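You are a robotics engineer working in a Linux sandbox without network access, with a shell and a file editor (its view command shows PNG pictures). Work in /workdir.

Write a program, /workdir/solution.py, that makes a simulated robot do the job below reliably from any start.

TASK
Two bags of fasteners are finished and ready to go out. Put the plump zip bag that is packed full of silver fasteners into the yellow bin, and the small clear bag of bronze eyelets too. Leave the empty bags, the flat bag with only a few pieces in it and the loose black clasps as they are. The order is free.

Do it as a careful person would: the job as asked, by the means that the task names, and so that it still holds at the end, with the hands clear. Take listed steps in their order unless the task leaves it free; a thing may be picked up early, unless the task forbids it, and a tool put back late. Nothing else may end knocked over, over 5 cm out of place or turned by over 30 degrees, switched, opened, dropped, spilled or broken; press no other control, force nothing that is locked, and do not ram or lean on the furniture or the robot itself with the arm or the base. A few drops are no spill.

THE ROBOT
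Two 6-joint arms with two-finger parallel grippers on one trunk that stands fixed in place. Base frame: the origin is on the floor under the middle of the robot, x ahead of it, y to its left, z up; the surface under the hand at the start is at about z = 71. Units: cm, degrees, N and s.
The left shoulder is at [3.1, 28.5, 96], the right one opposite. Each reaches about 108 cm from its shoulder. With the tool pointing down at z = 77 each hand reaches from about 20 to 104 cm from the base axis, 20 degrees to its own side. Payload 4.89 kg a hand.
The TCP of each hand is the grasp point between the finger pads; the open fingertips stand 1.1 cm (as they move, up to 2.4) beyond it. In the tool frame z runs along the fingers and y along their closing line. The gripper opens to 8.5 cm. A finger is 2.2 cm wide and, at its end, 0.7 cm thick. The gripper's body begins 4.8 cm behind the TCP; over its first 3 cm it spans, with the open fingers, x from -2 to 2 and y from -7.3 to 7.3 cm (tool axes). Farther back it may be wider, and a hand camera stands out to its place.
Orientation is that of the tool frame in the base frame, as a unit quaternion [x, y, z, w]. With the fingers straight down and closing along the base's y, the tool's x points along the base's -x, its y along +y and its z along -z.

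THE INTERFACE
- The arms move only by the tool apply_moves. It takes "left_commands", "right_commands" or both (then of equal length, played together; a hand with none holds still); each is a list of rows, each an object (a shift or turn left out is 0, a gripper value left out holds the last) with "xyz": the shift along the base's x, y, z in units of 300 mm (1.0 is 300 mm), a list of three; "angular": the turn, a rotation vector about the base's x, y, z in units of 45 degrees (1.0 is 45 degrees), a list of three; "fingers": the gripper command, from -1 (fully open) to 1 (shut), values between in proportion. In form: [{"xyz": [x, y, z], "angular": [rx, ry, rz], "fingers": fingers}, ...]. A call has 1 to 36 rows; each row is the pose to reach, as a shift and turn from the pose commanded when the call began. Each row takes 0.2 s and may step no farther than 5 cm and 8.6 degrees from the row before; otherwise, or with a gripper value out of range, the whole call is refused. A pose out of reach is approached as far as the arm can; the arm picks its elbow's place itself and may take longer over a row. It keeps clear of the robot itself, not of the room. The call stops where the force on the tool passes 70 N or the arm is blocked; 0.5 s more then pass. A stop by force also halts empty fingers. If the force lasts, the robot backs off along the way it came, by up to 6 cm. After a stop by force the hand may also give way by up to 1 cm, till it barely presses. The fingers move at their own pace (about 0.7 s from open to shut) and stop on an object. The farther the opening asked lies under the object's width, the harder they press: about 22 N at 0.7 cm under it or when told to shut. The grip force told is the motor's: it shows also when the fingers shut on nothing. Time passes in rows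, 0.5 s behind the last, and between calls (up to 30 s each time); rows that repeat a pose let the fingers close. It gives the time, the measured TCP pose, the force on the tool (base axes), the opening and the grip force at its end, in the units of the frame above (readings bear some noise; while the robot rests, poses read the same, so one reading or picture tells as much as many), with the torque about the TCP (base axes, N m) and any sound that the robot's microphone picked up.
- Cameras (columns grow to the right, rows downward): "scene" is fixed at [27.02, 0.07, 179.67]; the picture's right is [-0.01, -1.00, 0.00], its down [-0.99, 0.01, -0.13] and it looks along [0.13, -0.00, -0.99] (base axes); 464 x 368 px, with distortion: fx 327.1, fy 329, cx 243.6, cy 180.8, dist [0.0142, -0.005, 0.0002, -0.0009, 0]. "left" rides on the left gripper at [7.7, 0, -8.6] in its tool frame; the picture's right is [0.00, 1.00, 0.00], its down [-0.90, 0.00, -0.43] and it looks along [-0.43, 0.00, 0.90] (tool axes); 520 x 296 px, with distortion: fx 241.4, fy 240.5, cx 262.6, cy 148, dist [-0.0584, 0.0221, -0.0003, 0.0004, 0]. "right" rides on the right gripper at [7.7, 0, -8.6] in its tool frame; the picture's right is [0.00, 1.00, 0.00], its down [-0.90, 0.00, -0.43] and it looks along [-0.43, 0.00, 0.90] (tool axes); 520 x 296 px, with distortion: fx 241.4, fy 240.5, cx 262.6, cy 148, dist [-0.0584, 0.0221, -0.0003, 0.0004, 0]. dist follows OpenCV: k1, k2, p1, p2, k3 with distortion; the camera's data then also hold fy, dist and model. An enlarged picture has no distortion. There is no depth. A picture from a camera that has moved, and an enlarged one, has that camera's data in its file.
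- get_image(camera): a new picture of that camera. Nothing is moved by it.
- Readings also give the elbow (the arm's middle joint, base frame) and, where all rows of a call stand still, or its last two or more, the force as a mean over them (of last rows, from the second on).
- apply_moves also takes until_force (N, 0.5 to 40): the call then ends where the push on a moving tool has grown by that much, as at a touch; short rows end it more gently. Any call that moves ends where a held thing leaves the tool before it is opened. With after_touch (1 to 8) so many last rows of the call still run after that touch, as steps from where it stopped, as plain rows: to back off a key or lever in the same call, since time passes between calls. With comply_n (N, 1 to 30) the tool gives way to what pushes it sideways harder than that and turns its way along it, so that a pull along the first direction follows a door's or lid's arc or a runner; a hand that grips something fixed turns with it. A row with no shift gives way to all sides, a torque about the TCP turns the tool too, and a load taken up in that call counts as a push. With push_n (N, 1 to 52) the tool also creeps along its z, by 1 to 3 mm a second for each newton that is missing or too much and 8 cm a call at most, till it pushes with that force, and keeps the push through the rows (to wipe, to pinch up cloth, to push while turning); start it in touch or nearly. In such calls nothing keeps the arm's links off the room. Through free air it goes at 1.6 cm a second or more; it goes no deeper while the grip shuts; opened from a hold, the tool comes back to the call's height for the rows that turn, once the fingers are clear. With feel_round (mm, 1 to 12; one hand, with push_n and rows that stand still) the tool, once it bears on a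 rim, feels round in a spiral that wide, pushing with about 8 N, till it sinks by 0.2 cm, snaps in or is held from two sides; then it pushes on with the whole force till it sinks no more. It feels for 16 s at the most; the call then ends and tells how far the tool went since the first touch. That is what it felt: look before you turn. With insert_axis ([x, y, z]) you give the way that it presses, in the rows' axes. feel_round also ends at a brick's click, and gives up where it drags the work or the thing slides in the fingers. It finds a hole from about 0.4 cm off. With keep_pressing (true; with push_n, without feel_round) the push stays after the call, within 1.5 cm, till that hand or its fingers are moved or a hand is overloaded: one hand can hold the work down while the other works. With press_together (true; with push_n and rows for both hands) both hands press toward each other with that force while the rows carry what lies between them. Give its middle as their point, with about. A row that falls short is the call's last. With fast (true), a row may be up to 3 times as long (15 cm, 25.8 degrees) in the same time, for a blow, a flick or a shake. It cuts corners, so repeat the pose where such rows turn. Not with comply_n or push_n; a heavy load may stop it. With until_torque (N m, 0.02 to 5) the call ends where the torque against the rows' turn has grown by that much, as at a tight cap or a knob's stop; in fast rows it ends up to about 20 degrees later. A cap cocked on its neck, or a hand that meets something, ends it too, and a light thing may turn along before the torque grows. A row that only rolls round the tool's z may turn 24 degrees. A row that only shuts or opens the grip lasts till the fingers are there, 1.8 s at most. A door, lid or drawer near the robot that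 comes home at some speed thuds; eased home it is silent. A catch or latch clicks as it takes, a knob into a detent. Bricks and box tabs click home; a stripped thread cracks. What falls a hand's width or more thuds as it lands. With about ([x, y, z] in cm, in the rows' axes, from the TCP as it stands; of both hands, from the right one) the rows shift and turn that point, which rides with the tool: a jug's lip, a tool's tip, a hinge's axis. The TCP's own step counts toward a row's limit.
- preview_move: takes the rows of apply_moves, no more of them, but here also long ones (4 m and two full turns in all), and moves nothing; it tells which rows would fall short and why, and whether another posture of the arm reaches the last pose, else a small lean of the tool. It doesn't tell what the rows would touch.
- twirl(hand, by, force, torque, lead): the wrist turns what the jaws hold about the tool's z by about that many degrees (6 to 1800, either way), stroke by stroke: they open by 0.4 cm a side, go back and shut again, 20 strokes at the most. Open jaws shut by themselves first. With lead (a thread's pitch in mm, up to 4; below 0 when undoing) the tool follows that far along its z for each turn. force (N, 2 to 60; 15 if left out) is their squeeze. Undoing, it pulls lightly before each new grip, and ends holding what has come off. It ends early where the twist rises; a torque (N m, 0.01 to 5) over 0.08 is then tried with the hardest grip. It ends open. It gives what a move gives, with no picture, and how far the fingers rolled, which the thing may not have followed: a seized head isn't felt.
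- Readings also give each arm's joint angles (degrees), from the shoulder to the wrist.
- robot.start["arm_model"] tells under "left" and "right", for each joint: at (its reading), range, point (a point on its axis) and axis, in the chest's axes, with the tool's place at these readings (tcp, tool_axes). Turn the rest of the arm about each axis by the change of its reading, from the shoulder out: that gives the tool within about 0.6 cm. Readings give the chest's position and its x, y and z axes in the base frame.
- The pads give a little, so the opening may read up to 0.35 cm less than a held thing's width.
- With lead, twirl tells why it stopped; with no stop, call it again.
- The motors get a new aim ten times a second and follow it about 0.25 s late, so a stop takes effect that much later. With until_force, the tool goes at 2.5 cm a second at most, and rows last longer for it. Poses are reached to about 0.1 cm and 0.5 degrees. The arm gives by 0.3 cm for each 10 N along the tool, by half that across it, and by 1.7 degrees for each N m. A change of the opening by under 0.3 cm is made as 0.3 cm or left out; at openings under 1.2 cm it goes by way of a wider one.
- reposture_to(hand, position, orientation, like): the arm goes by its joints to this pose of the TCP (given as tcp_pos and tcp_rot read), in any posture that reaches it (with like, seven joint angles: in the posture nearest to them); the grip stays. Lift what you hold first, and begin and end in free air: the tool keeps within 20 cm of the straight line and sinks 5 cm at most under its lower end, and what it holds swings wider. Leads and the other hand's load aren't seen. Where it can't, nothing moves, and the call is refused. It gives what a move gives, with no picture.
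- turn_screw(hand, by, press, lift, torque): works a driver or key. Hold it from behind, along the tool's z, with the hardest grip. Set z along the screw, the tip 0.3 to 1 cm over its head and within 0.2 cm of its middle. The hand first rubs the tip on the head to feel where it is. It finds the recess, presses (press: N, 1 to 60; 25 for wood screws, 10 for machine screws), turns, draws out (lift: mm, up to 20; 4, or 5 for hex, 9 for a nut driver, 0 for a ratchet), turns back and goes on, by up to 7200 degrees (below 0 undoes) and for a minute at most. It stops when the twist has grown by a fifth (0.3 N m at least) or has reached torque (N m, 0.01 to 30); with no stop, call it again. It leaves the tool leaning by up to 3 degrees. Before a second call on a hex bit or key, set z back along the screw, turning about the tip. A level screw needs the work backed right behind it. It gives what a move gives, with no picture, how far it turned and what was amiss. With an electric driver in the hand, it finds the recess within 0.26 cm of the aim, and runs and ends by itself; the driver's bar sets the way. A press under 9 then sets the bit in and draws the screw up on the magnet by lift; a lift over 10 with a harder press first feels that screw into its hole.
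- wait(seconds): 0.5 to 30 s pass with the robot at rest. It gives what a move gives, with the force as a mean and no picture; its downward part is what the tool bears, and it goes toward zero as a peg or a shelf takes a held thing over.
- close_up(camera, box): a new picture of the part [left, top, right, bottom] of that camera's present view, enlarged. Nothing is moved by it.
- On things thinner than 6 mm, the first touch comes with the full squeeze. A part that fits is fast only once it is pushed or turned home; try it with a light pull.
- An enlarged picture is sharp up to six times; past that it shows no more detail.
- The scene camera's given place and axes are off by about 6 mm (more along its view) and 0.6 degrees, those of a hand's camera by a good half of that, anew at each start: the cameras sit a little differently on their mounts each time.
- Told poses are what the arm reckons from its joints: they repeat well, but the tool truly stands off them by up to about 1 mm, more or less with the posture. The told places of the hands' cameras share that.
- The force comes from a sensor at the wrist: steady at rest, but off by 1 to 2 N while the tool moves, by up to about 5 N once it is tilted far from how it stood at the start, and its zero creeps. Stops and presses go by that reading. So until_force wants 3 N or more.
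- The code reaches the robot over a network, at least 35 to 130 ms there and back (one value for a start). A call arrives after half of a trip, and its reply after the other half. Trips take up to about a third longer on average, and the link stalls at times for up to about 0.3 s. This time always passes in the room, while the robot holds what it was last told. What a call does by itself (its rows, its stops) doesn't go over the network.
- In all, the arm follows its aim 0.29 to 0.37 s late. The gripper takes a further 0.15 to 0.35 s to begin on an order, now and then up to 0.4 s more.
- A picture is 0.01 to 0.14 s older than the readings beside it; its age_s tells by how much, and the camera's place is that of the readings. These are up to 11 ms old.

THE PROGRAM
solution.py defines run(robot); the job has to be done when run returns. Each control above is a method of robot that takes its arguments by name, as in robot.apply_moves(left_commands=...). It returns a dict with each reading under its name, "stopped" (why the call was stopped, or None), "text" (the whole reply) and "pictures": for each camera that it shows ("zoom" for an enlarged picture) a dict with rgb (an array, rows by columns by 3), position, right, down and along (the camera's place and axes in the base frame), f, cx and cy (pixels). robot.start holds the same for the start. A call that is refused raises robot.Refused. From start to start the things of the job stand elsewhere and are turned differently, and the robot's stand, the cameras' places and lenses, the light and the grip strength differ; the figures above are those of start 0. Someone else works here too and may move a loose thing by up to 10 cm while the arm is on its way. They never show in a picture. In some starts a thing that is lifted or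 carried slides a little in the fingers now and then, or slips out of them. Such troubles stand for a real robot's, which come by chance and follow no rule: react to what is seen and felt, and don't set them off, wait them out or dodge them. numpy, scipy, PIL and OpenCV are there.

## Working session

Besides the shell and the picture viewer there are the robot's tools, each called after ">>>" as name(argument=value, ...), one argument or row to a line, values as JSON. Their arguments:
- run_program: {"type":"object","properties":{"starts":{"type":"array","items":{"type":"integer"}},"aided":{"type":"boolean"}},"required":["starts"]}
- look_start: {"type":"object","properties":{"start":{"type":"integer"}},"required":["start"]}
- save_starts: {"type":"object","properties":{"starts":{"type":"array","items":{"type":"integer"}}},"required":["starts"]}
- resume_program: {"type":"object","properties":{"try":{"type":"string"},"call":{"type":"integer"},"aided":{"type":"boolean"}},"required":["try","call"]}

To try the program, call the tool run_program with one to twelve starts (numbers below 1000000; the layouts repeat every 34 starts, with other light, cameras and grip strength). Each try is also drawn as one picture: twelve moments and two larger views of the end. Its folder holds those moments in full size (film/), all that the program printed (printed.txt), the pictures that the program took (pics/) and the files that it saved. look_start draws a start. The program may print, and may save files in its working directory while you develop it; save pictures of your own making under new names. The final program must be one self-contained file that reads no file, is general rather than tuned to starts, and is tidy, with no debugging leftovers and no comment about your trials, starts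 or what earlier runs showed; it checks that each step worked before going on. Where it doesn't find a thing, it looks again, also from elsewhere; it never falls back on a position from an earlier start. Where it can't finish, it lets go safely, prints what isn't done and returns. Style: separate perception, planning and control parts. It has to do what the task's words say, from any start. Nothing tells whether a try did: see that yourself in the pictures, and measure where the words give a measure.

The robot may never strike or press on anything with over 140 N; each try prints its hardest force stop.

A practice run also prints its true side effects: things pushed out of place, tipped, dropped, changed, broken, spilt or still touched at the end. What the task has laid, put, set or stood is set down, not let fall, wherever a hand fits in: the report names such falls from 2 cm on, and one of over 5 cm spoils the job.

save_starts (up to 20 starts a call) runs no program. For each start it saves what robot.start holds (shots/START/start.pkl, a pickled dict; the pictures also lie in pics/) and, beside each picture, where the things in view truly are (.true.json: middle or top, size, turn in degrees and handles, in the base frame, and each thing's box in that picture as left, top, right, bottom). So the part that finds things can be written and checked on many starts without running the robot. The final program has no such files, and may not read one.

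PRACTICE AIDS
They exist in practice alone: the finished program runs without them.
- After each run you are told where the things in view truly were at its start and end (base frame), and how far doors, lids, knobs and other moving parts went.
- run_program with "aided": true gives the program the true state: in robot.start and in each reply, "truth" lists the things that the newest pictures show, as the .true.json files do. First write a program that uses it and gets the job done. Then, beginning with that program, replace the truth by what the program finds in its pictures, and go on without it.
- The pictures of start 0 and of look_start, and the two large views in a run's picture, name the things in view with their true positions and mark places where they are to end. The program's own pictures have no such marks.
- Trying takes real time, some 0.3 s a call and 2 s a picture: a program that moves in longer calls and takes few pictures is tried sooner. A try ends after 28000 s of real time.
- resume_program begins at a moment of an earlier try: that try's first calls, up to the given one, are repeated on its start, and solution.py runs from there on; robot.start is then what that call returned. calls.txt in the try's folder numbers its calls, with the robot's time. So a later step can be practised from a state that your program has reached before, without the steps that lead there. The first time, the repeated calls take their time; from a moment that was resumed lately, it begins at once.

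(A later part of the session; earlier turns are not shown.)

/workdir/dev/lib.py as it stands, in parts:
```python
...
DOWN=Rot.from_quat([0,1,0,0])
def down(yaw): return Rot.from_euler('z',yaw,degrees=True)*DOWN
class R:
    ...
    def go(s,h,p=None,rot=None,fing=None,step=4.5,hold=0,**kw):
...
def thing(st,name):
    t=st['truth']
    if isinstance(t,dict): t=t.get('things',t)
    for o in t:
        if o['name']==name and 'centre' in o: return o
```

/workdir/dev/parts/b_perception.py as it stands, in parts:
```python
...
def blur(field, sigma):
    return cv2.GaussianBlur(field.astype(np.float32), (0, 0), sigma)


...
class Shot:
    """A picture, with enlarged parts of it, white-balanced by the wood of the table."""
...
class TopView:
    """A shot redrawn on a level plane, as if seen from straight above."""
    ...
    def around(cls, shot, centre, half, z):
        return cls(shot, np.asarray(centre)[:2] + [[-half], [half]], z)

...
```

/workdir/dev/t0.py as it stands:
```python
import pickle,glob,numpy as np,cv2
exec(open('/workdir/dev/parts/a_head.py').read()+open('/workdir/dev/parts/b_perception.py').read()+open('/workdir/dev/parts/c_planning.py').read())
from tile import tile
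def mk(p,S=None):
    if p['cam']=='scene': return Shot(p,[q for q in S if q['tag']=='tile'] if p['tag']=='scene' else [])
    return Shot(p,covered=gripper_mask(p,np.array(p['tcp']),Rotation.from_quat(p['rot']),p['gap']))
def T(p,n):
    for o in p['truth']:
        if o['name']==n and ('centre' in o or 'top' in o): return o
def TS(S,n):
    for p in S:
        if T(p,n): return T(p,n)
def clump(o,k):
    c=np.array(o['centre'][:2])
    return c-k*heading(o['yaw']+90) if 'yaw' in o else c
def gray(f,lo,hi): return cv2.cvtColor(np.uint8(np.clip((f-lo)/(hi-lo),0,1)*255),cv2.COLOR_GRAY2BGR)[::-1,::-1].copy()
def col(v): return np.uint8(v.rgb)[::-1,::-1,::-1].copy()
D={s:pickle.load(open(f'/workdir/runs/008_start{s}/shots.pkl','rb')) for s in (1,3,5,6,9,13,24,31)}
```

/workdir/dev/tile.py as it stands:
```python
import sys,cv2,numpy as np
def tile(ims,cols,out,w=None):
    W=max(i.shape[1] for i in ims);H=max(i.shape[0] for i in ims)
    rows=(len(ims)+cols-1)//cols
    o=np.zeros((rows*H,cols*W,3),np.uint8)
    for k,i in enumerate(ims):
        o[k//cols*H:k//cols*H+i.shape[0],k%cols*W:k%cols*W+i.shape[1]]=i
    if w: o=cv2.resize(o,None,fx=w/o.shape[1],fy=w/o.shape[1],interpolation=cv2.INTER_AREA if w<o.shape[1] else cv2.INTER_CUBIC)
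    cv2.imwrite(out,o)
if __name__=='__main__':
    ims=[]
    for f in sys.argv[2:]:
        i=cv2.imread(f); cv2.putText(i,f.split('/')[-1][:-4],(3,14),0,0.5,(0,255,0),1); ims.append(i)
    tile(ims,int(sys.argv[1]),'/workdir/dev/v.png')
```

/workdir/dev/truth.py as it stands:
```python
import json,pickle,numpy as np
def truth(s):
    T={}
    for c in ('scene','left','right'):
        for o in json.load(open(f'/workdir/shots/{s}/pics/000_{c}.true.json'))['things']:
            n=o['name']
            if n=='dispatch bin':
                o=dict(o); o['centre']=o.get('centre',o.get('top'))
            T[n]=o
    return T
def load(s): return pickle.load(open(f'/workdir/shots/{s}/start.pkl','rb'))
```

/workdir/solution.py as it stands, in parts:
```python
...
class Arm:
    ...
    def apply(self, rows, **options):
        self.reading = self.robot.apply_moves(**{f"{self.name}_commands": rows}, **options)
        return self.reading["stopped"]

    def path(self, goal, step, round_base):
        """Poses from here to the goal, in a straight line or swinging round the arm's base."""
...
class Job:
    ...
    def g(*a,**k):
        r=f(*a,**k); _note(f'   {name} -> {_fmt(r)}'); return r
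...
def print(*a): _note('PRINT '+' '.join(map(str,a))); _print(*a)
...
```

```bash
cd /workdir/runs; sed -n '1,200p' 014_start112/log.txt | cut -c1-190 | awk '/hand met/{f=1} NR>18 && NR<34 {print} /plan_tub/{g=1} g&&n++<42{print}'
```

```text
   combine -> Sighting([50.3, -11.3, 72.9] 32.22 None)
   plan_table_grasp -> Pose([50.3, -11.3, 73.5] -129.75 0.00)
23 t35 r [51.5, -12.5, 97.0] F[-0.1, 0.1, 0.4] g7.25 
24 t40 r [50.9, -11.8, 92.3] F[-0.4, 0.3, 0.7] g7.25 
25 t44 r [50.3, -11.2, 88.5] F[-0.4, -0.1, 0.9] g7.25 
26 t45 r [50.2, -11.3, 85.6] F[0.2, -0.1, 0.6] g7.25 
27 t50 r [50.4, -11.3, 76.2] F[-0.1, 0.0, -0.6] g7.2  as was asked; the commanded pose now lies on the row's line, as far along as the tool got
28 pic right
   glint_near -> [50.2, -11.2]
PRINT bag of silver fasteners: the hand met something on its way down
29 t51 r [50.3, -11.3, 88.5] F[0.0, 0.5, -1.0] g7.25 
30 t56 r [32.5, -83.8, 100.8] F[-0.2, 0.6, 0.4] g7.25 
31 t58 r [6.0, -90.0, 105.0] F[0.8, -0.3, 0.8] g7.25 
32 pic scene
   find_bag -> Sighting([51.5, -12.5, 72.2] -146.48 None)
   plan_tub_grasp -> Pose([77.0, -20.6, 80.7] -66.83 27.00)
95 t162 r [78.5, -21.4, 97.0] F[-0.3, -0.6, 0.7] g8.04 
96 t167 r [77.3, -20.7, 92.2] F[-0.8, -1.6, 0.2] g8.04 
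97 t169 r [77.0, -20.6, 90.7] F[-1.0, -0.6, -1.0] g8.04 
98 t170 r [77.0, -20.6, 85.7] F[-0.8, -0.8, -0.3] g8.04 
99 t173 r [77.0, -20.7, 80.7] F[-0.5, -0.6, -0.8] g8.04 
100 pic right
101 t176 r [76.0, -21.2, 80.6] F[-30.7, -16.5, 3.0] g2.73  <eyelet [77.4, -22.8, 79.0] >
102 t178 r [76.9, -20.7, 85.7] F[0.0, -0.3, -1.1] g0.27  <eyelet [77.9, -22.3, 83.5] >
PRINT bag of bronze eyelets: the right arm fell short (out of reach)
103 t179 r [76.9, -20.7, 88.5] F[-0.5, -0.2, -1.8] g0.27  <eyelet [77.9, -22.3, 86.4] >
104 t184 r [43.2, -86.2, 98.8] F[0.0, 0.2, -0.3] g0.23  <eyelet [42.6, -88.1, 96.7] >
105 t187 r [6.0, -90.1, 105.0] F[-0.3, 0.1, -0.3] g0.23  <eyelet [4.6, -91.8, 103.0] >
106 pic scene
   find_bag -> Sighting([52.3, 40.3, 72.2] 100.00 None)
   find_bin -> Bin([34.6, 25.2] 46.40 0.78)
116 t192 l [6.0, 90.0, 105.0] F[-0.1, 0.3, -0.2] g8.53  <eyelet [4.8, -92.2, 103.0] >
117 t197 l [48.0, 62.8, 99.4] F[-0.1, 0.6, -0.6] g8.53  <eyelet [5.0, -92.1, 102.5] >
118 t200 l [52.3, 40.3, 97.1] F[0.2, 0.5, 0.0] g8.53 
119 pic left
   find_bag -> Sighting([51.8, 42.6, 72.2] 113.84 None)
120 t204 l [52.3, 40.3, 97.0] F[0.3, 0.5, 0.3] g8.53 
121 pic left
   find_bag -> Sighting([51.1, 41.3, 72.2] 99.93 None)
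122 t208 l [52.3, 40.2, 97.0] F[-0.2, 0.3, 0.0] g8.53  <eyelet [5.0, -92.0, 102.2] >
123 pic left
   find_bag -> Sighting([52.0, 41.6, 72.2] 110.95 None)
   combine -> Sighting([51.6, 42.0, 69.3] -71.73 None)
   plan_table_grasp -> Pose([51.6, 42.0, 73.5] -42.79 0.00)
124 t210 l [52.4, 40.3, 97.0] F[-0.2, 0.1, -0.1] g7.25 
125 t215 l [51.8, 41.7, 89.8] F[-0.2, 0.1, 0.3] g7.25 
126 t216 l [51.5, 42.0, 88.5] F[0.2, -0.3, 0.3] g7.25 
127 t217 l [51.6, 42.0, 85.5] F[0.4, -0.1, 0.2] g7.25 
128 t222 l [51.6, 42.0, 75.6] F[-0.2, 0.6, 0.2] g7.25 
129 t223 l [51.6, 42.0, 73.5] F[0.4, 0.4, -0.5] g7.25  <eyelet [5.0, -92.3, 101.9] >
130 pic left
   glint_near -> [50.8, 43.0]
131 t230 l [51.6, 42.0, 73.7] F[-0.7, 0.6, 6.3] g0.0  <eyelet [4.8, -92.7, 101.6] >
132 t231 l [51.5, 42.0, 75.8] F[-0.1, 0.4, -0.1] g0.0 ow 3 (left hand): the held thing left the tool; the commanded pose is now the measured one
PRINT bag of bronze eyelets: the bag slipped out of the fingers
133 t233 l [51.4, 42.0, 88.5] F[0.1, 0.3, -0.5] g0.0 
134 t238 l [6.1, 90.0, 105.0] F[0.4, 0.4, 0.2] g0.0 
```

```bash
cd /workdir/runs; grep -n -A14 -m1 'plan_releases' 014_start109/log.txt | cut -c1-200; grep -B3 -m2 'fell short' 014_start109/log.txt | cut -c1-200;  grep -A8 -m1 'plan_tub' 014_start109/log.txt | cut -c1-200; grep -A10 -m1 'plan_tub' 014_start100/log.txt | cut -c1-200
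```

```text
32:   plan_releases -> [Pose([22.0, 32.4, 88.5] -1.90 0.00) Pose([22.5, 31.4, 88.5] -46.90 0.00)]
33-33 preview right hand would fall short: row 2, 3 (row 2: the arm would meet the other arm; short by 1.8 cm and 7.0 degree
34-34 preview right hand would fall short: row 2, 3 (row 2: the arm would meet the other arm; short by 4.8 cm and 9.0 degree
35-35 preview right hand would fall short: row 2, 3 (row 2: the arm would meet the other arm; short by 2.4 cm and 13.0 degre
36-36 preview right hand would fall short: row 2, 3 (row 2: the arm would meet the other arm; short by 5.9 cm and 125.0 degr
37-37 preview right hand would fall short: row 2, 3 (row 2: joint 6 at its end (1 is at the shoulder); short by 4.7 cm and 1
38-   plan_handover -> [49.8, 20.0]
39-   plan_route -> [41.2, 15.8]
40-38 t66 r [41.2, 15.8, 88.6] F[-0.6, 0.2, 1.1] g0.41  <snap [42.2, 15.8, 86.7] >
41-39 t69 r [49.8, 20.0, 88.6] F[-0.8, 0.2, 0.9] g0.41  <snap [50.0, 20.8, 86.6] >
42-40 t74 r [49.8, 20.2, 78.9] F[-0.3, 0.8, 0.3] g0.41  <snap [50.0, 20.9, 76.8] >
43-41 t76 r [49.8, 20.0, 76.5] F[-0.2, 0.7, 0.9] g0.41  <snap [50.0, 20.8, 74.4] >
44-42 t79 r [49.8, 20.0, 74.0] F[0.5, 0.6, 1.1] g0.41  <snap [50.0, 20.9, 71.9] >
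45-43 t82 r [49.9, 20.1, 74.0] F[0.5, 0.9, 0.8] g5.47  <snap [49.4, 20.7, 72.0] >
46-44 t84 r [49.8, 19.9, 78.9] F[-0.4, 0.4, 0.7] g5.47 
183 t289 r [6.0, -90.1, 104.9] F[0.3, -0.5, -0.7] g8.53 
184 t294 r [61.4, -66.6, 102.0] F[-1.2, -0.1, 0.8] g8.53 
185 t299 r [60.4, 6.9, 98.8] F[-0.2, 0.4, 0.3] g8.53 
PRINT bag of silver fasteners: the right arm fell short (out of reach)
186 t304 r [59.1, -69.7, 101.0] F[-0.2, 0.6, 0.0] g8.53 
PRINT bag of silver fasteners: the right arm fell short (out of reach)
   plan_tub_grasp -> Pose([69.8, -13.5, 80.7] -61.01 27.00)
221 t352 r [69.2, -11.9, 97.0] F[-0.1, -0.1, 0.8] g7.99 
222 t357 r [69.7, -13.0, 92.3] F[-0.3, -0.2, 1.0] g7.99 
223 t359 r [69.9, -13.5, 90.7] F[0.0, -1.6, 0.3] g7.99 
224 t360 r [69.8, -13.4, 85.7] F[-0.1, -0.5, 1.0] g7.99 
225 t364 r [69.8, -13.3, 80.7] F[0.1, -1.5, 1.1] g7.99 
226 pic right
227 t370 r [69.8, -13.4, 80.7] F[-1.4, -1.1, 1.0] g0.28  <eyelet [71.6, -15.1, 79.7] >
228 t372 r [69.9, -13.4, 85.7] F[0.3, -0.9, -0.6] g0.28  <eyelet [71.7, -15.1, 84.2] >
   plan_tub_grasp -> Pose([70.1, -13.6, 80.7] -63.80 27.00)
66 t115 r [71.3, -14.5, 97.0] F[0.1, -0.2, 0.0] g8.03 
67 t119 r [70.3, -13.8, 92.3] F[1.1, -0.3, 0.4] g8.03 
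68 t121 r [70.1, -13.6, 90.8] F[-0.8, -1.0, 0.6] g8.03 
69 t122 r [70.0, -13.6, 85.7] F[-0.7, -0.9, 1.0] g8.03 
70 t126 r [70.1, -13.6, 80.7] F[-1.2, -0.6, 0.2] g8.03 
71 pic right
72 t132 r [70.0, -13.6, 80.8] F[-2.4, -0.8, 1.7] g0.29 
73 t134 r [70.0, -13.6, 85.7] F[-0.7, -0.5, -0.5] g0.29  <eyelet [71.3, -15.1, 84.3] >
74 t135 r [70.0, -13.6, 88.6] F[0.3, 0.2, -0.5] g0.29  <eyelet [70.8, -15.4, 87.0] >
   plan_releases -> [Pose([37.6, 9.4, 88.5] -23.40 0.00) Pose([37.1, 9.9, 88.5] -8.40 0.00)]
```

```bash
cd /workdir/dev; cat > v9.py <<'E'
from t0 import *
ims=[]
for s in (100,109,112,119):
    S=pickle.load(open(f'../runs/014_start{s}/shots.pkl','rb'))
    low=[p for p in S if p['tag']=='hand' and 79<p['tcp'][2]<82][0]
    ims.append(low['rgb'][...,::-1])
    tub=np.array(TS(S,'clasp tub')['centre'])
    sc=[i for i,p in enumerate(S) if p['tag']=='scene']
    for i in (sc[0],sc[-1]):
        sh=Shot(S[i],[p for p in S[i+1:i+10] if p['tag']=='tile']); v=TopView.around(sh,tub,20,76)
        ims.append(cv2.resize(col(v),(296,296)))
    ims[-2:]=[np.hstack(ims[-2:])]
tile(ims,4,'v.png',1900)
E
python3 v9.py; cat ../runs/014_start100/printed.txt | tail -5; ls ../runs/014_start100 ../runs/014_start100/film; sed -n 183,187p ../runs/014_start109/calls.txt | cut -c1-300
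```

```text
The bag of silver fasteners is in the bin.
The bag of bronze eyelets is in the bin.
../runs/014_start100:
calls.txt
film
film.png
log.txt
pics
printed.txt
shots.pkl
solution.py

../runs/014_start100/film:
00_0s.png
01_11s.png
02_33s.png
03_47s.png
04_62s.png
05_73s.png
06_90s.png
07_109s.png
08_121s.png
09_140s.png
10_168s.png
11_168s.png
183 289.4 s apply_moves
184 294.1 s apply_moves
185 298.8 s apply_moves
186 303.5 s apply_moves
187 307.4 s apply_moves
```

View /workdir/dev/v.png

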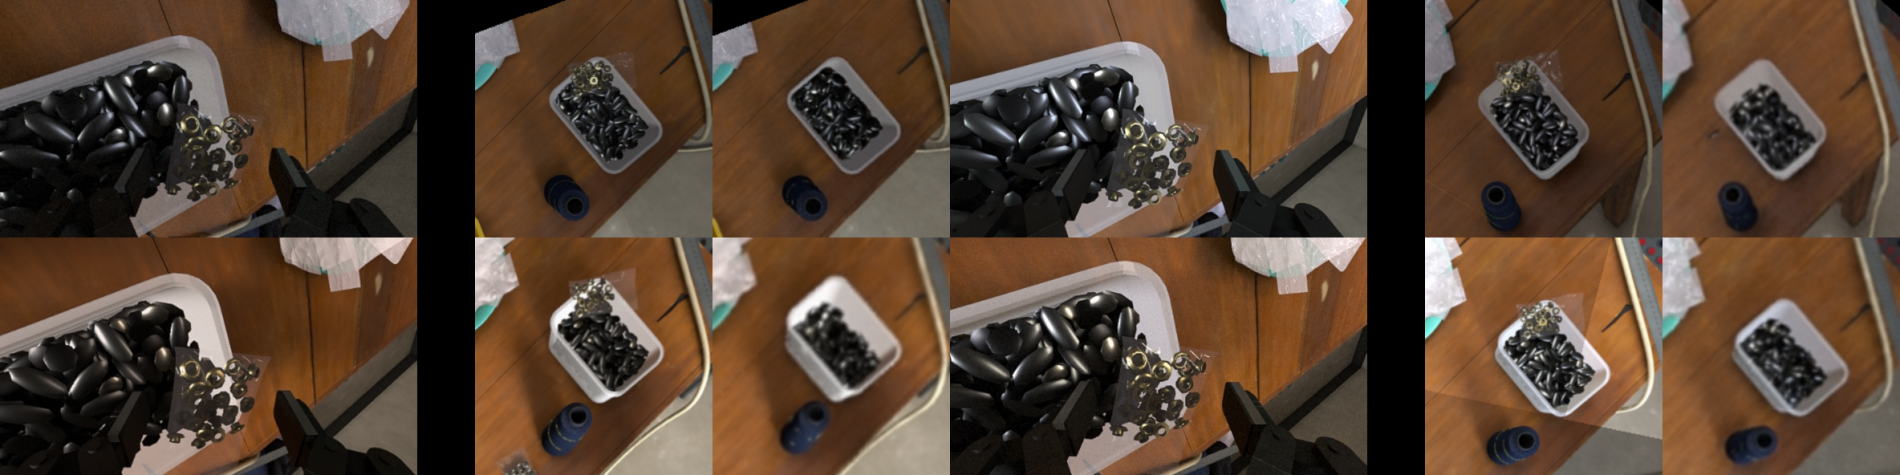

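```bash
cd /workdir/dev; cat > v9.py <<'E'
from t0 import *
S=pickle.load(open(f'../runs/014_start100/shots.pkl','rb'))
H=[p for p in S if p['tag']=='hand']; sc=[p for p in S if p['tag']=='scene']
ims=[p['rgb'][...,::-1] for p in H[-4:]]
a,b=sc[1]['rgb'],sc[-1]['rgb']
ims+=[b[...,::-1],np.uint8(np.clip(abs(blur(a,.7)-blur(b,.7))*5,0,255))]
tile(ims,3,'v.png',1800)
E
python3 v9.py; tail -25 ../runs/014_start100/log.txt | cut -c1-170
```

```text
76 t137 r [68.0, -5.0, 88.4] F[-0.2, 0.3, -0.6] g0.29  <eyelet [69.5, -6.4, 86.7] >
77 t140 r [37.6, 9.4, 88.5] F[-0.2, 0.1, -0.2] g0.29  <eyelet [39.5, 8.6, 86.8] >
78 pic right
   find_bin -> Bin([35.0, 14.0] 114.50 0.30)
   plan_releases -> [Pose([36.5, 11.0, 88.5] -20.50 0.00) Pose([36.5, 10.5, 88.5] -65.50 0.00)]
80 t141 r [36.6, 11.0, 88.5] F[-0.1, -0.2, -1.0] g0.29  <eyelet [38.5, 10.3, 86.8] >
81 pic right
   find_bin -> Bin([34.8, 14.4] 114.70 0.27)
   plan_releases -> [Pose([36.3, 11.4, 88.5] -20.30 0.00) Pose([36.3, 10.9, 88.5] -65.30 0.00)]
83 t143 r [36.3, 11.4, 88.5] F[0.2, 0.1, -0.8] g0.29  <eyelet [38.2, 10.7, 86.8] >
84 t147 r [36.3, 11.4, 78.6] F[-0.3, 0.1, -0.2] g0.29  <eyelet [38.3, 10.7, 76.9] >
85 t149 r [36.2, 11.4, 76.5] F[0.1, -0.1, -0.1] g0.29  <eyelet [38.2, 10.7, 74.9] >
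86 t152 r [36.4, 11.4, 74.8] F[-0.1, -0.2, 1.1] g0.25  as was asked; the commanded pose now lies on the row's line, as far along as the tool got <eyelet [38.3, 10.7, 73.3
87 t152 r [36.3, 11.3, 74.9] F[-0.5, 0.2, 0.4] g0.25 
88 t155 r [36.3, 11.3, 74.8] F[-0.3, 0.1, -0.2] g5.51  <eyelet [38.5, 10.1, 72.6] >
89 t157 r [36.3, 11.4, 79.8] F[-0.3, 0.1, -0.9] g5.51 
90 t159 r [36.2, 11.4, 94.1] F[-0.5, 0.3, -0.6] g5.51 
91 pic right
   find_bin -> Bin([35.2, 13.5] 111.50 0.38)
   glint_near -> [36.7, 11.4]
92 t164 r [55.6, -63.2, 100.2] F[-0.2, 0.8, -0.5] g5.51 
93 t168 r [6.0, -89.9, 105.0] F[-0.2, 0.4, -0.4] g5.51 
PRINT The bag of silver fasteners is in the bin.
PRINT The bag of bronze eyelets is in the bin.
94 pic scene
```

View /workdir/dev/v.png

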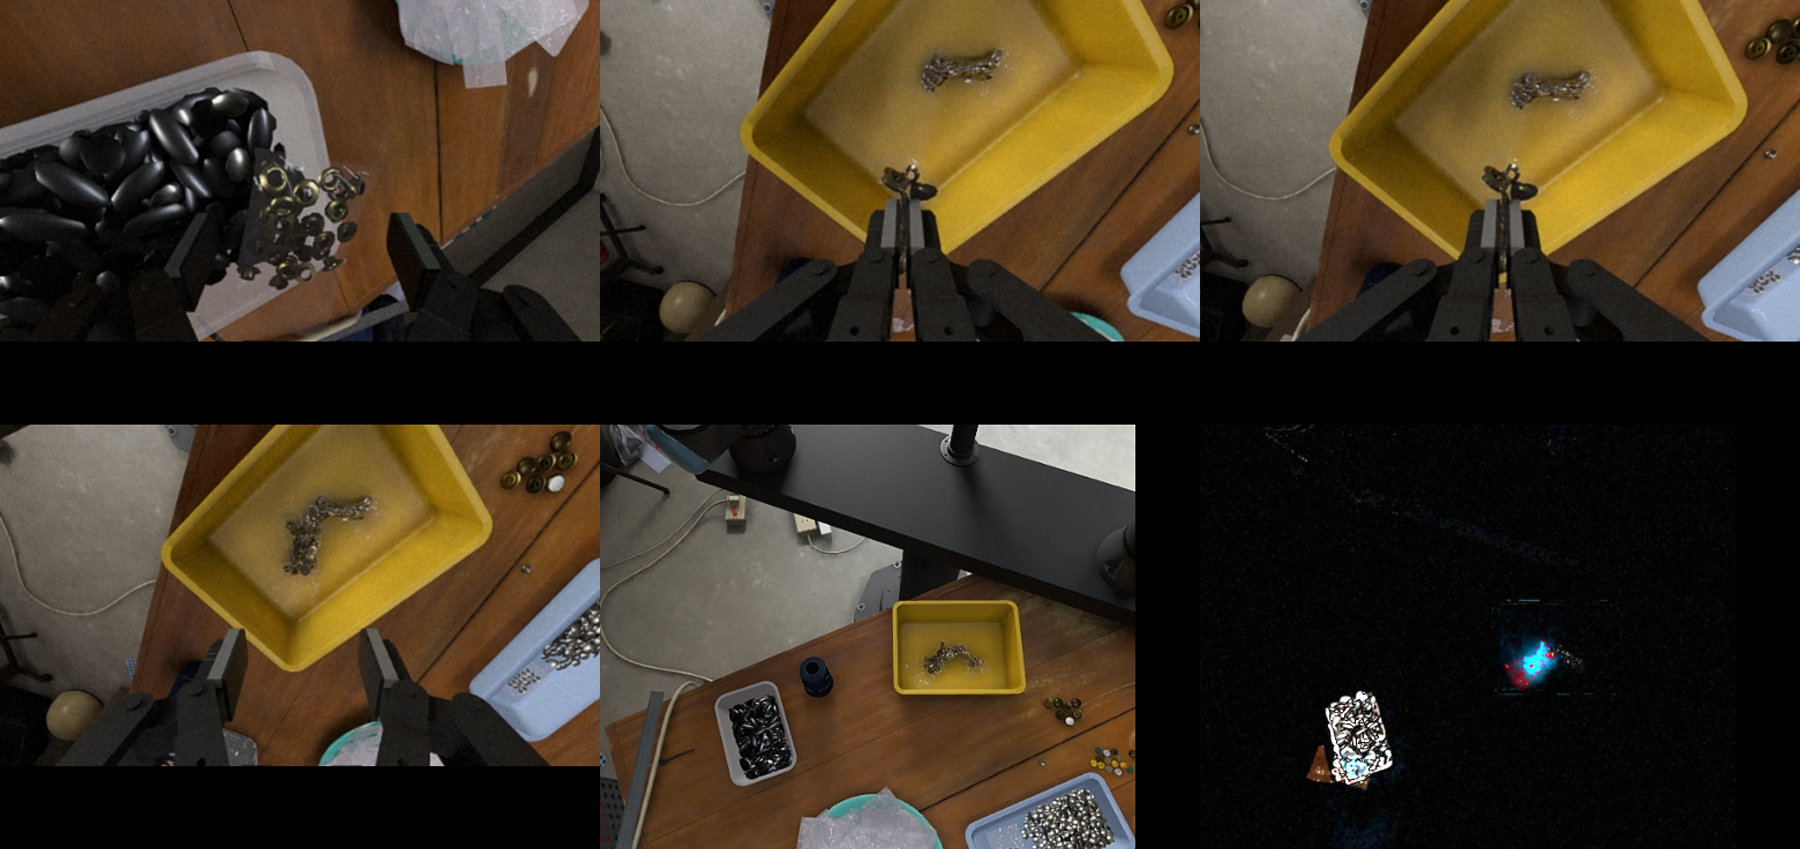

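```bash
cd /workdir/dev; cat > exp4.py <<'E'
def wrap(a): return (a+180)%360-180
def hd(a): return np.array([np.cos(np.radians(a)),np.sin(np.radians(a)),0])
def run(robot):
    r=R(robot); name='bronze eyelet bag'
    par=PAR[str(robot.start['left_tcp_pos'])]; kind=par[0]
    o=thing(robot.start,name); c=np.array(o['centre']); a=o['yaw']+180
    u=hd(a); v=hd(a+90); ims=[]; notes=[str(par),str(o)]
    def pic(tag):
        st=robot.get_image(camera='right'); im=st['pictures']['right']['rgb'][...,::-1].copy()
        cv2.putText(im,tag,(4,18),0,.6,(0,255,0),2); ims.append(im); b=thing(st,name)
        notes.append(f"{tag} F{r.st['right_force']} g{r.st['right_finger_gap']} d{b and np.round(np.array(b['centre'])-c,1)} {b and b.get('corners')}")
    G=lambda g:1-g/4.25
    r.go('left',[25,68,100])
    if kind=='step':
        _,th,ph,u0,v0,z0=par
        rot=Rot.from_euler('ZX',[wrap(a+ph-90),th],degrees=True)*DOWN
        tip=c+u*u0+v*v0; tip[2]=z0; g=tip-2.43*rot.apply([0,0,1])
        r.go('right',g+[0,0,12],rot,fing=G(8)); r.go('right',g+[0,0,4],rot,step=2); r.go('right',g,rot,step=.5); pic('down')
        for gap in (7,6.3,5.6,5,4,3,0): r.go('right',g,rot,fing=G(gap),hold=3); pic(f'gap{gap}')
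        r.go('right',g+[0,0,9],rot,step=1); pic('up')
    if kind=='touch':
        rot=down(wrap(a)); g=c-4*v+1.5*u; g[2]=86
        r.go('right',g+[0,0,6],rot,fing=1,hold=4); r.go('right',g,rot); pic('above')
        for z in (84,83.5,83,82.6,82.2,81.8,81.4): g[2]=z; r.go('right',g,rot,hold=3); pic(f'z{z}')
        g[2]=90; r.go('right',g,rot); pic('up')
    if kind=='flap':
        _,el,ph,u0,v0,z0=par
        rot=Rot.from_euler('ZX',[wrap(a+ph),90-el],degrees=True)*DOWN; tz=rot.apply([0,0,1]); back=-hd(a+ph+90)
        tip=c+u*u0+v*v0; tip[2]=z0; g=tip-2.43*tz
        r.go('right',g+back*8+[0,0,14],rot,fing=G(4.5)); r.go('right',g+back*6,rot,step=2); pic('pre')
        r.go('right',g,rot,step=.7); pic('in')
        for gap in (3,2,0): r.go('right',g,rot,fing=G(gap),hold=3); pic(f'gap{gap}')
        r.go('right',g+[0,0,3],rot,step=.7); pic('up3'); r.go('right',g+[0,0,8],rot,step=1); pic('up8')
        r.go('right',g+[0,0,14],rot,step=1); pic('up14'); r.go('right',g+[-5,12,14],down(wrap(a+ph)),step=1); pic('vert')
    pickle.dump(ims,open('ims.pkl','wb')); open('notes.txt','w').write('\n'.join(notes)+'\n')
E
cat > mk2.py <<'E'
from truth import *
import sys
P=eval(sys.argv[2])
PAR={str(load(s)['left_tcp_pos']):p for s,p in P.items()}
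open('/workdir/solution.py','w').write(open('/workdir/dev/lib.py').read()+f'PAR={PAR}\n'+open('/workdir/dev/'+sys.argv[1]).read())
E
python3 mk2.py exp4.py "{24:('step',27,-10,.3,1,78.5),26:('touch',),27:('flap',30,25,1.0,-2.8,79.8)}"
python3 - <<'E'
import json,sys
sys.path.insert(0,'/workdir/dev')
from truth import *
print(sorted((len(sum([json.load(open(f'/workdir/shots/{s}/pics/000_{c}.true.json'))['things'] for c in('scene','left','right')],[])),s) for s in range(40)))
E
```

```text
[(48, 0), (48, 1), (48, 2), (48, 3), (48, 4), (48, 5), (48, 6), (48, 7), (48, 8), (48, 9), (48, 10), (48, 11), (48, 12), (48, 13), (48, 14), (48, 15), (48, 16), (48, 17), (48, 18), (48, 19), (48, 20), (48, 21), (48, 22), (48, 23), (48, 24), (48, 25), (48, 26), (48, 27), (48, 28), (48, 29), (48, 30), (48, 31), (48, 32), (48, 33), (48, 34), (48, 35), (48, 36), (48, 37), (48, 38), (48, 39)]
```

>>> run_program(
  starts=[24,26,27],
  aided=true,
)

```text
start 24: the program ran to its end; ended at 26 s after 21 calls; force stops 0; side effects: eyelet bag is still touched; picture: runs/015_start24/film.png
truly, at the start (base frame, cm): filled snap bag middle [43.4, -9.3, 71.9], turned 178.0 degrees; dispatch bin top [32.4, 12.8, 71.4], turned -40.0 degrees; bronze eyelet bag middle [71.1, -22.3, 79.6], turned -170.0 degrees; snap socket middle [68.2, 27.0, 71.6], turned 15.0 degrees; snap stud middle [67.0, 27.8, 71.6], turned 55.0 degrees; part-filled zip bag middle [67.3, 28.0, 71.6]; snap stud middle [69.2, 27.8, 71.6], turned -105.0 degrees; snap socket middle [68.1, 28.5, 71.6], turned -65.0 degrees; snap socket middle [70.3, 28.6, 71.6], turned 135.0 degrees; snap socket middle [66.6, 29.1, 71.6], turned 95.0 degrees; snap stud middle [69.2, 29.4, 71.6], turned 175.0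 degrees; snap stud middle [67.7, 29.8, 71.6], turned -25.0 degrees; snap socket middle [68.7, 30.6, 71.6], turned -145.0 degrees; snap tray middle [62.6, 33.0, 73.5], turned 132.0 degrees; clasp tub middle [64.5, -23.1, 75.0], turned 130.0 degrees; empty zip bag middle [70.5, 9.4, 73.1]
truly, at the end (base frame, cm): filled snap bag middle [43.4, -9.3, 71.9], turned 178.0 degrees; dispatch bin top [32.4, 12.8, 71.4], turned -40.0 degrees; bronze eyelet bag middle [71.1, -22.3, 88.3]; clasp tub middle [64.5, -23.1, 75.0], turned 130.0 degrees; empty zip bag middle [76.7, -5.0, 73.5]; navy thread cone middle [50.5, -17.3, 76.6], turned 135.0 degrees; empty zip bag middle [78.1, -5.2, 73.3]; empty zip bag middle [76.9, -4.0, 73.3]; empty zip bag middle [77.5, -1.6, 72.6]; empty zip bag middle [84.2, -4.0, 73.5]; empty zip bag middle [75.9, -0.1, 72.6]; empty zip bag middle [81.6, -2.4, 72.5]; empty zip bag middle [72.3, 2.8, 72.7]; empty zip bag middle [79.9, 0.9, 72.4]; steel ruler middle [84.0, -40.9, 71.0], turned -163.0 degrees; empty zip bag middle [69.0, 5.0, 73.0]

start 26: the program ran to its end; ended at 21 s after 20 calls; force stops 0; side effects: none; picture: runs/015_start26/film.png
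truly, at the start (base frame, cm): filled snap bag middle [45.3, -8.0, 71.9], turned 174.0 degrees; dispatch bin top [31.5, 10.5, 71.4], turned -70.0 degrees; bronze eyelet bag middle [78.1, -22.3, 79.6], turned -170.0 degrees; empty zip bag middle [77.5, 9.4, 73.1]; snap stud middle [74.1, 27.8, 71.6], turned 55.0 degrees; stray snap socket middle [56.4, 29.5, 71.2], turned 135.0 degrees; part-filled zip bag middle [74.4, 28.0, 71.6]; snap socket middle [75.2, 27.0, 71.6], turned 15.0 degrees; snap tray middle [69.7, 33.0, 73.5], turned 132.0 degrees; snap socket middle [73.7, 29.1, 71.6], turned 95.0 degrees; snap socket middle [75.2, 28.5, 71.6], turned -65.0 degrees; empty zip bag middle [76.0, 5.0, 73.0]; snap stud middle [76.3, 27.8, 71.6], turned -105.0 degrees; snap stud middle [74.7, 29.8, 71.6], turned -25.0 degrees; snap stud middle [76.2, 29.4, 71.6], turned 175.0 degrees; empty zip bag middle [80.0, 10.6, 72.3]
truly, at the end (base frame, cm): filled snap bag middle [45.3, -8.0, 71.9], turned 174.0 degrees; dispatch bin top [31.5, 10.5, 71.4], turned -70.0 degrees; bronze eyelet bag middle [78.5, -22.8, 79.3]; clasp tub middle [71.6, -23.1, 75.0], turned 130.0 degrees; steel ruler middle [91.1, -40.9, 71.0], turned -163.0 degrees; empty zip bag middle [83.8, -5.0, 73.5]; empty zip bag middle [85.2, -5.2, 73.3]; navy thread cone middle [57.5, -17.3, 76.6], turned 135.0 degrees; empty zip bag middle [84.0, -4.0, 73.3]; empty zip bag middle [91.3, -4.0, 73.5]; empty zip bag middle [84.6, -1.6, 72.6]; empty zip bag middle [88.7, -2.4, 72.5]; empty zip bag middle [82.9, -0.1, 72.6]; empty zip bag middle [87.0, 0.9, 72.4]; empty zip bag middle [79.4, 2.8, 72.7]; empty zip bag middle [95.1, 0.2, 73.5]

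start 27: the program ran to its end; ended at 26 s after 20 calls; force stops 0; side effects: eyelet bag is still touched; picture: runs/015_start27/film.png
truly, at the start (base frame, cm): filled snap bag middle [58.7, 0.8, 71.9], turned 90.0 degrees; dispatch bin top [39.6, 12.7, 71.4], turned 68.0 degrees; bronze eyelet bag middle [74.6, -18.8, 79.6], turned -170.0 degrees; snap tray middle [66.2, 36.5, 73.5], turned 132.0 degrees; snap stud middle [70.6, 31.3, 71.6], turned 55.0 degrees; snap socket middle [70.1, 32.6, 71.6], turned 95.0 degrees; part-filled zip bag middle [70.8, 31.5, 71.6]; snap socket middle [71.7, 30.5, 71.6], turned 15.0 degrees; snap socket middle [71.7, 32.1, 71.6], turned -65.0 degrees; snap stud middle [71.2, 33.4, 71.6], turned -25.0 degrees; snap stud middle [72.7, 31.3, 71.6], turned -105.0 degrees; snap stud middle [72.7, 32.9, 71.6], turned 175.0 degrees; snap socket middle [72.3, 34.1, 71.6], turned -145.0 degrees; snap socket middle [73.8, 32.1, 71.6], turned 135.0 degrees; empty zip bag middle [74.0, 12.9, 73.1]; empty zip bag middle [76.5, 14.2, 72.3]
truly, at the end (base frame, cm): filled snap bag middle [58.7, 0.8, 71.9], turned 90.0 degrees; dispatch bin top [39.6, 12.7, 71.4], turned 68.0 degrees; bronze eyelet bag middle [72.3, -11.4, 89.5]; clasp tub middle [68.0, -19.6, 75.0], turned 130.0 degrees; empty zip bag middle [80.2, -1.5, 73.5]; empty zip bag middle [81.7, -1.7, 73.3]; empty zip bag middle [80.5, -0.5, 73.3]; navy thread cone middle [54.0, -13.8, 76.6], turned 135.0 degrees; empty zip bag middle [81.1, 1.9, 72.6]; empty zip bag middle [79.4, 3.4, 72.6]; empty zip bag middle [75.8, 6.3, 72.7]; empty zip bag middle [87.7, -0.5, 73.5]; empty zip bag middle [85.1, 1.1, 72.5]; empty zip bag middle [72.5, 8.5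, 73.0]; empty zip bag middle [83.5, 4.4, 72.4]; empty zip bag middle [75.0, 8.6, 72.7]
```

```bash
cd /workdir/dev; cut -c1-230 ../runs/015_start2{4,6,7}/notes.txt | sed 's/\[\[.*//' ; python3 - <<'E'
import pickle
from tile import tile
ims=[]
for s in (24,26,27):
    I=pickle.load(open(f'../runs/015_start{s}/ims.pkl','rb')); ims+=I+[I[0]*0]*(10-len(I))
tile(ims,5,'v.png',2000)
E
```

```text
('step', 27, -10, 0.3, 1, 78.5)
{'name': 'bronze eyelet bag', 'centre': [71.1, -22.3, 79.6], 'size': [5.6, 10.8, 1.7], 'yaw': -170.0, 'tilt': 10, 'foot_top_z': [78.2, 81.0]}
down F[-0.9, -1.6, -0.4] g8.0 d[0. 0. 0.] None
gap7 F[-0.7, -1.5, -0.2] g7.0 d[0. 0. 0.] None
gap6.3 F[-0.7, -1.8, -0.2] g6.32 d[0. 0. 0.] None
gap5.6 F[-1.4, -1.5, -0.6] g5.64 d[ 0.  -0.1 -0.2] 
gap5 F[-1.1, -1.5, -0.6] g5.0 d[ 0.   0.  -0.2] 
gap4 F[-1.0, -1.4, -0.8] g4.04 d[ 0.1  0.  -0.2] 
gap3 F[-1.2, -1.3, -0.3] g2.8 d[ 0.1  0.  -0.2] 
gap0 F[-0.6, -2.1, -0.2] g0.36 d[ 0.   0.  -0.2] 
up F[-1.2, -1.0, -0.7] g0.36 d[0.  0.  8.7] 
('touch',)
{'name': 'bronze eyelet bag', 'centre': [78.1, -22.3, 79.6], 'size': [5.6, 10.8, 1.7], 'yaw': -170.0, 'tilt': 10, 'foot_top_z': [78.2, 81.0]}
above F[0.1, 0.4, 0.7] g0.0 d[0. 0. 0.] None
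z84 F[-0.5, -0.1, 1.0] g0.0 d[0. 0. 0.] None
z83.5 F[-0.1, 0.1, 0.9] g0.0 d[0. 0. 0.] None
z83 F[0.0, -0.1, 0.8] g0.0 d[0. 0. 0.] None
z82.6 F[0.5, 0.1, 0.3] g0.0 d[0. 0. 0.] None
z82.2 F[-0.8, 0.3, 0.7] g0.0 d[ 0.5 -0.4 -0.2] 
z81.8 F[-0.5, 0.3, 0.5] g0.0 d[ 0.4 -0.4 -0.3] 
z81.4 F[-0.5, -0.1, 0.7] g0.0 d[ 0.4 -0.4 -0.5] 
up F[-0.6, 0.4, 0.2] g0.0 d[ 0.4 -0.5 -0.3] 
('flap', 30, 25, 1.0, -2.8, 79.8)
{'name': 'bronze eyelet bag', 'centre': [74.6, -18.8, 79.6], 'size': [5.6, 10.8, 1.7], 'yaw': -170.0, 'tilt': 10, 'foot_top_z': [78.2, 81.0]}
pre F[2.3, -0.4, 3.1] g4.52 d[0. 0. 0.] None
in F[2.4, -0.7, 2.8] g4.52 d[0. 0. 0.] None
gap3 F[2.3, -0.3, 3.1] g3.04 d[0. 0. 0.] None
gap2 F[2.2, -0.5, 3.4] g2.04 d[-0.2  0.  -0.2] 
gap0 F[1.8, -0.8, 3.1] g0.16 d[-0.2 -0.1 -0.2] 
up3 F[2.2, -0.4, 2.1] g0.16 d[ 0.  -1.   1.3] 
up8 F[2.3, -0.7, 2.3] g0.16 d[ 1.  -1.9  5.5] 
up14 F[2.4, -0.4, 2.8] g0.16 d[ 1.1 -1.8 11.5] 
vert F[0.2, -0.7, -0.2] g0.16 d[-2.3  7.5  9.9] 
```

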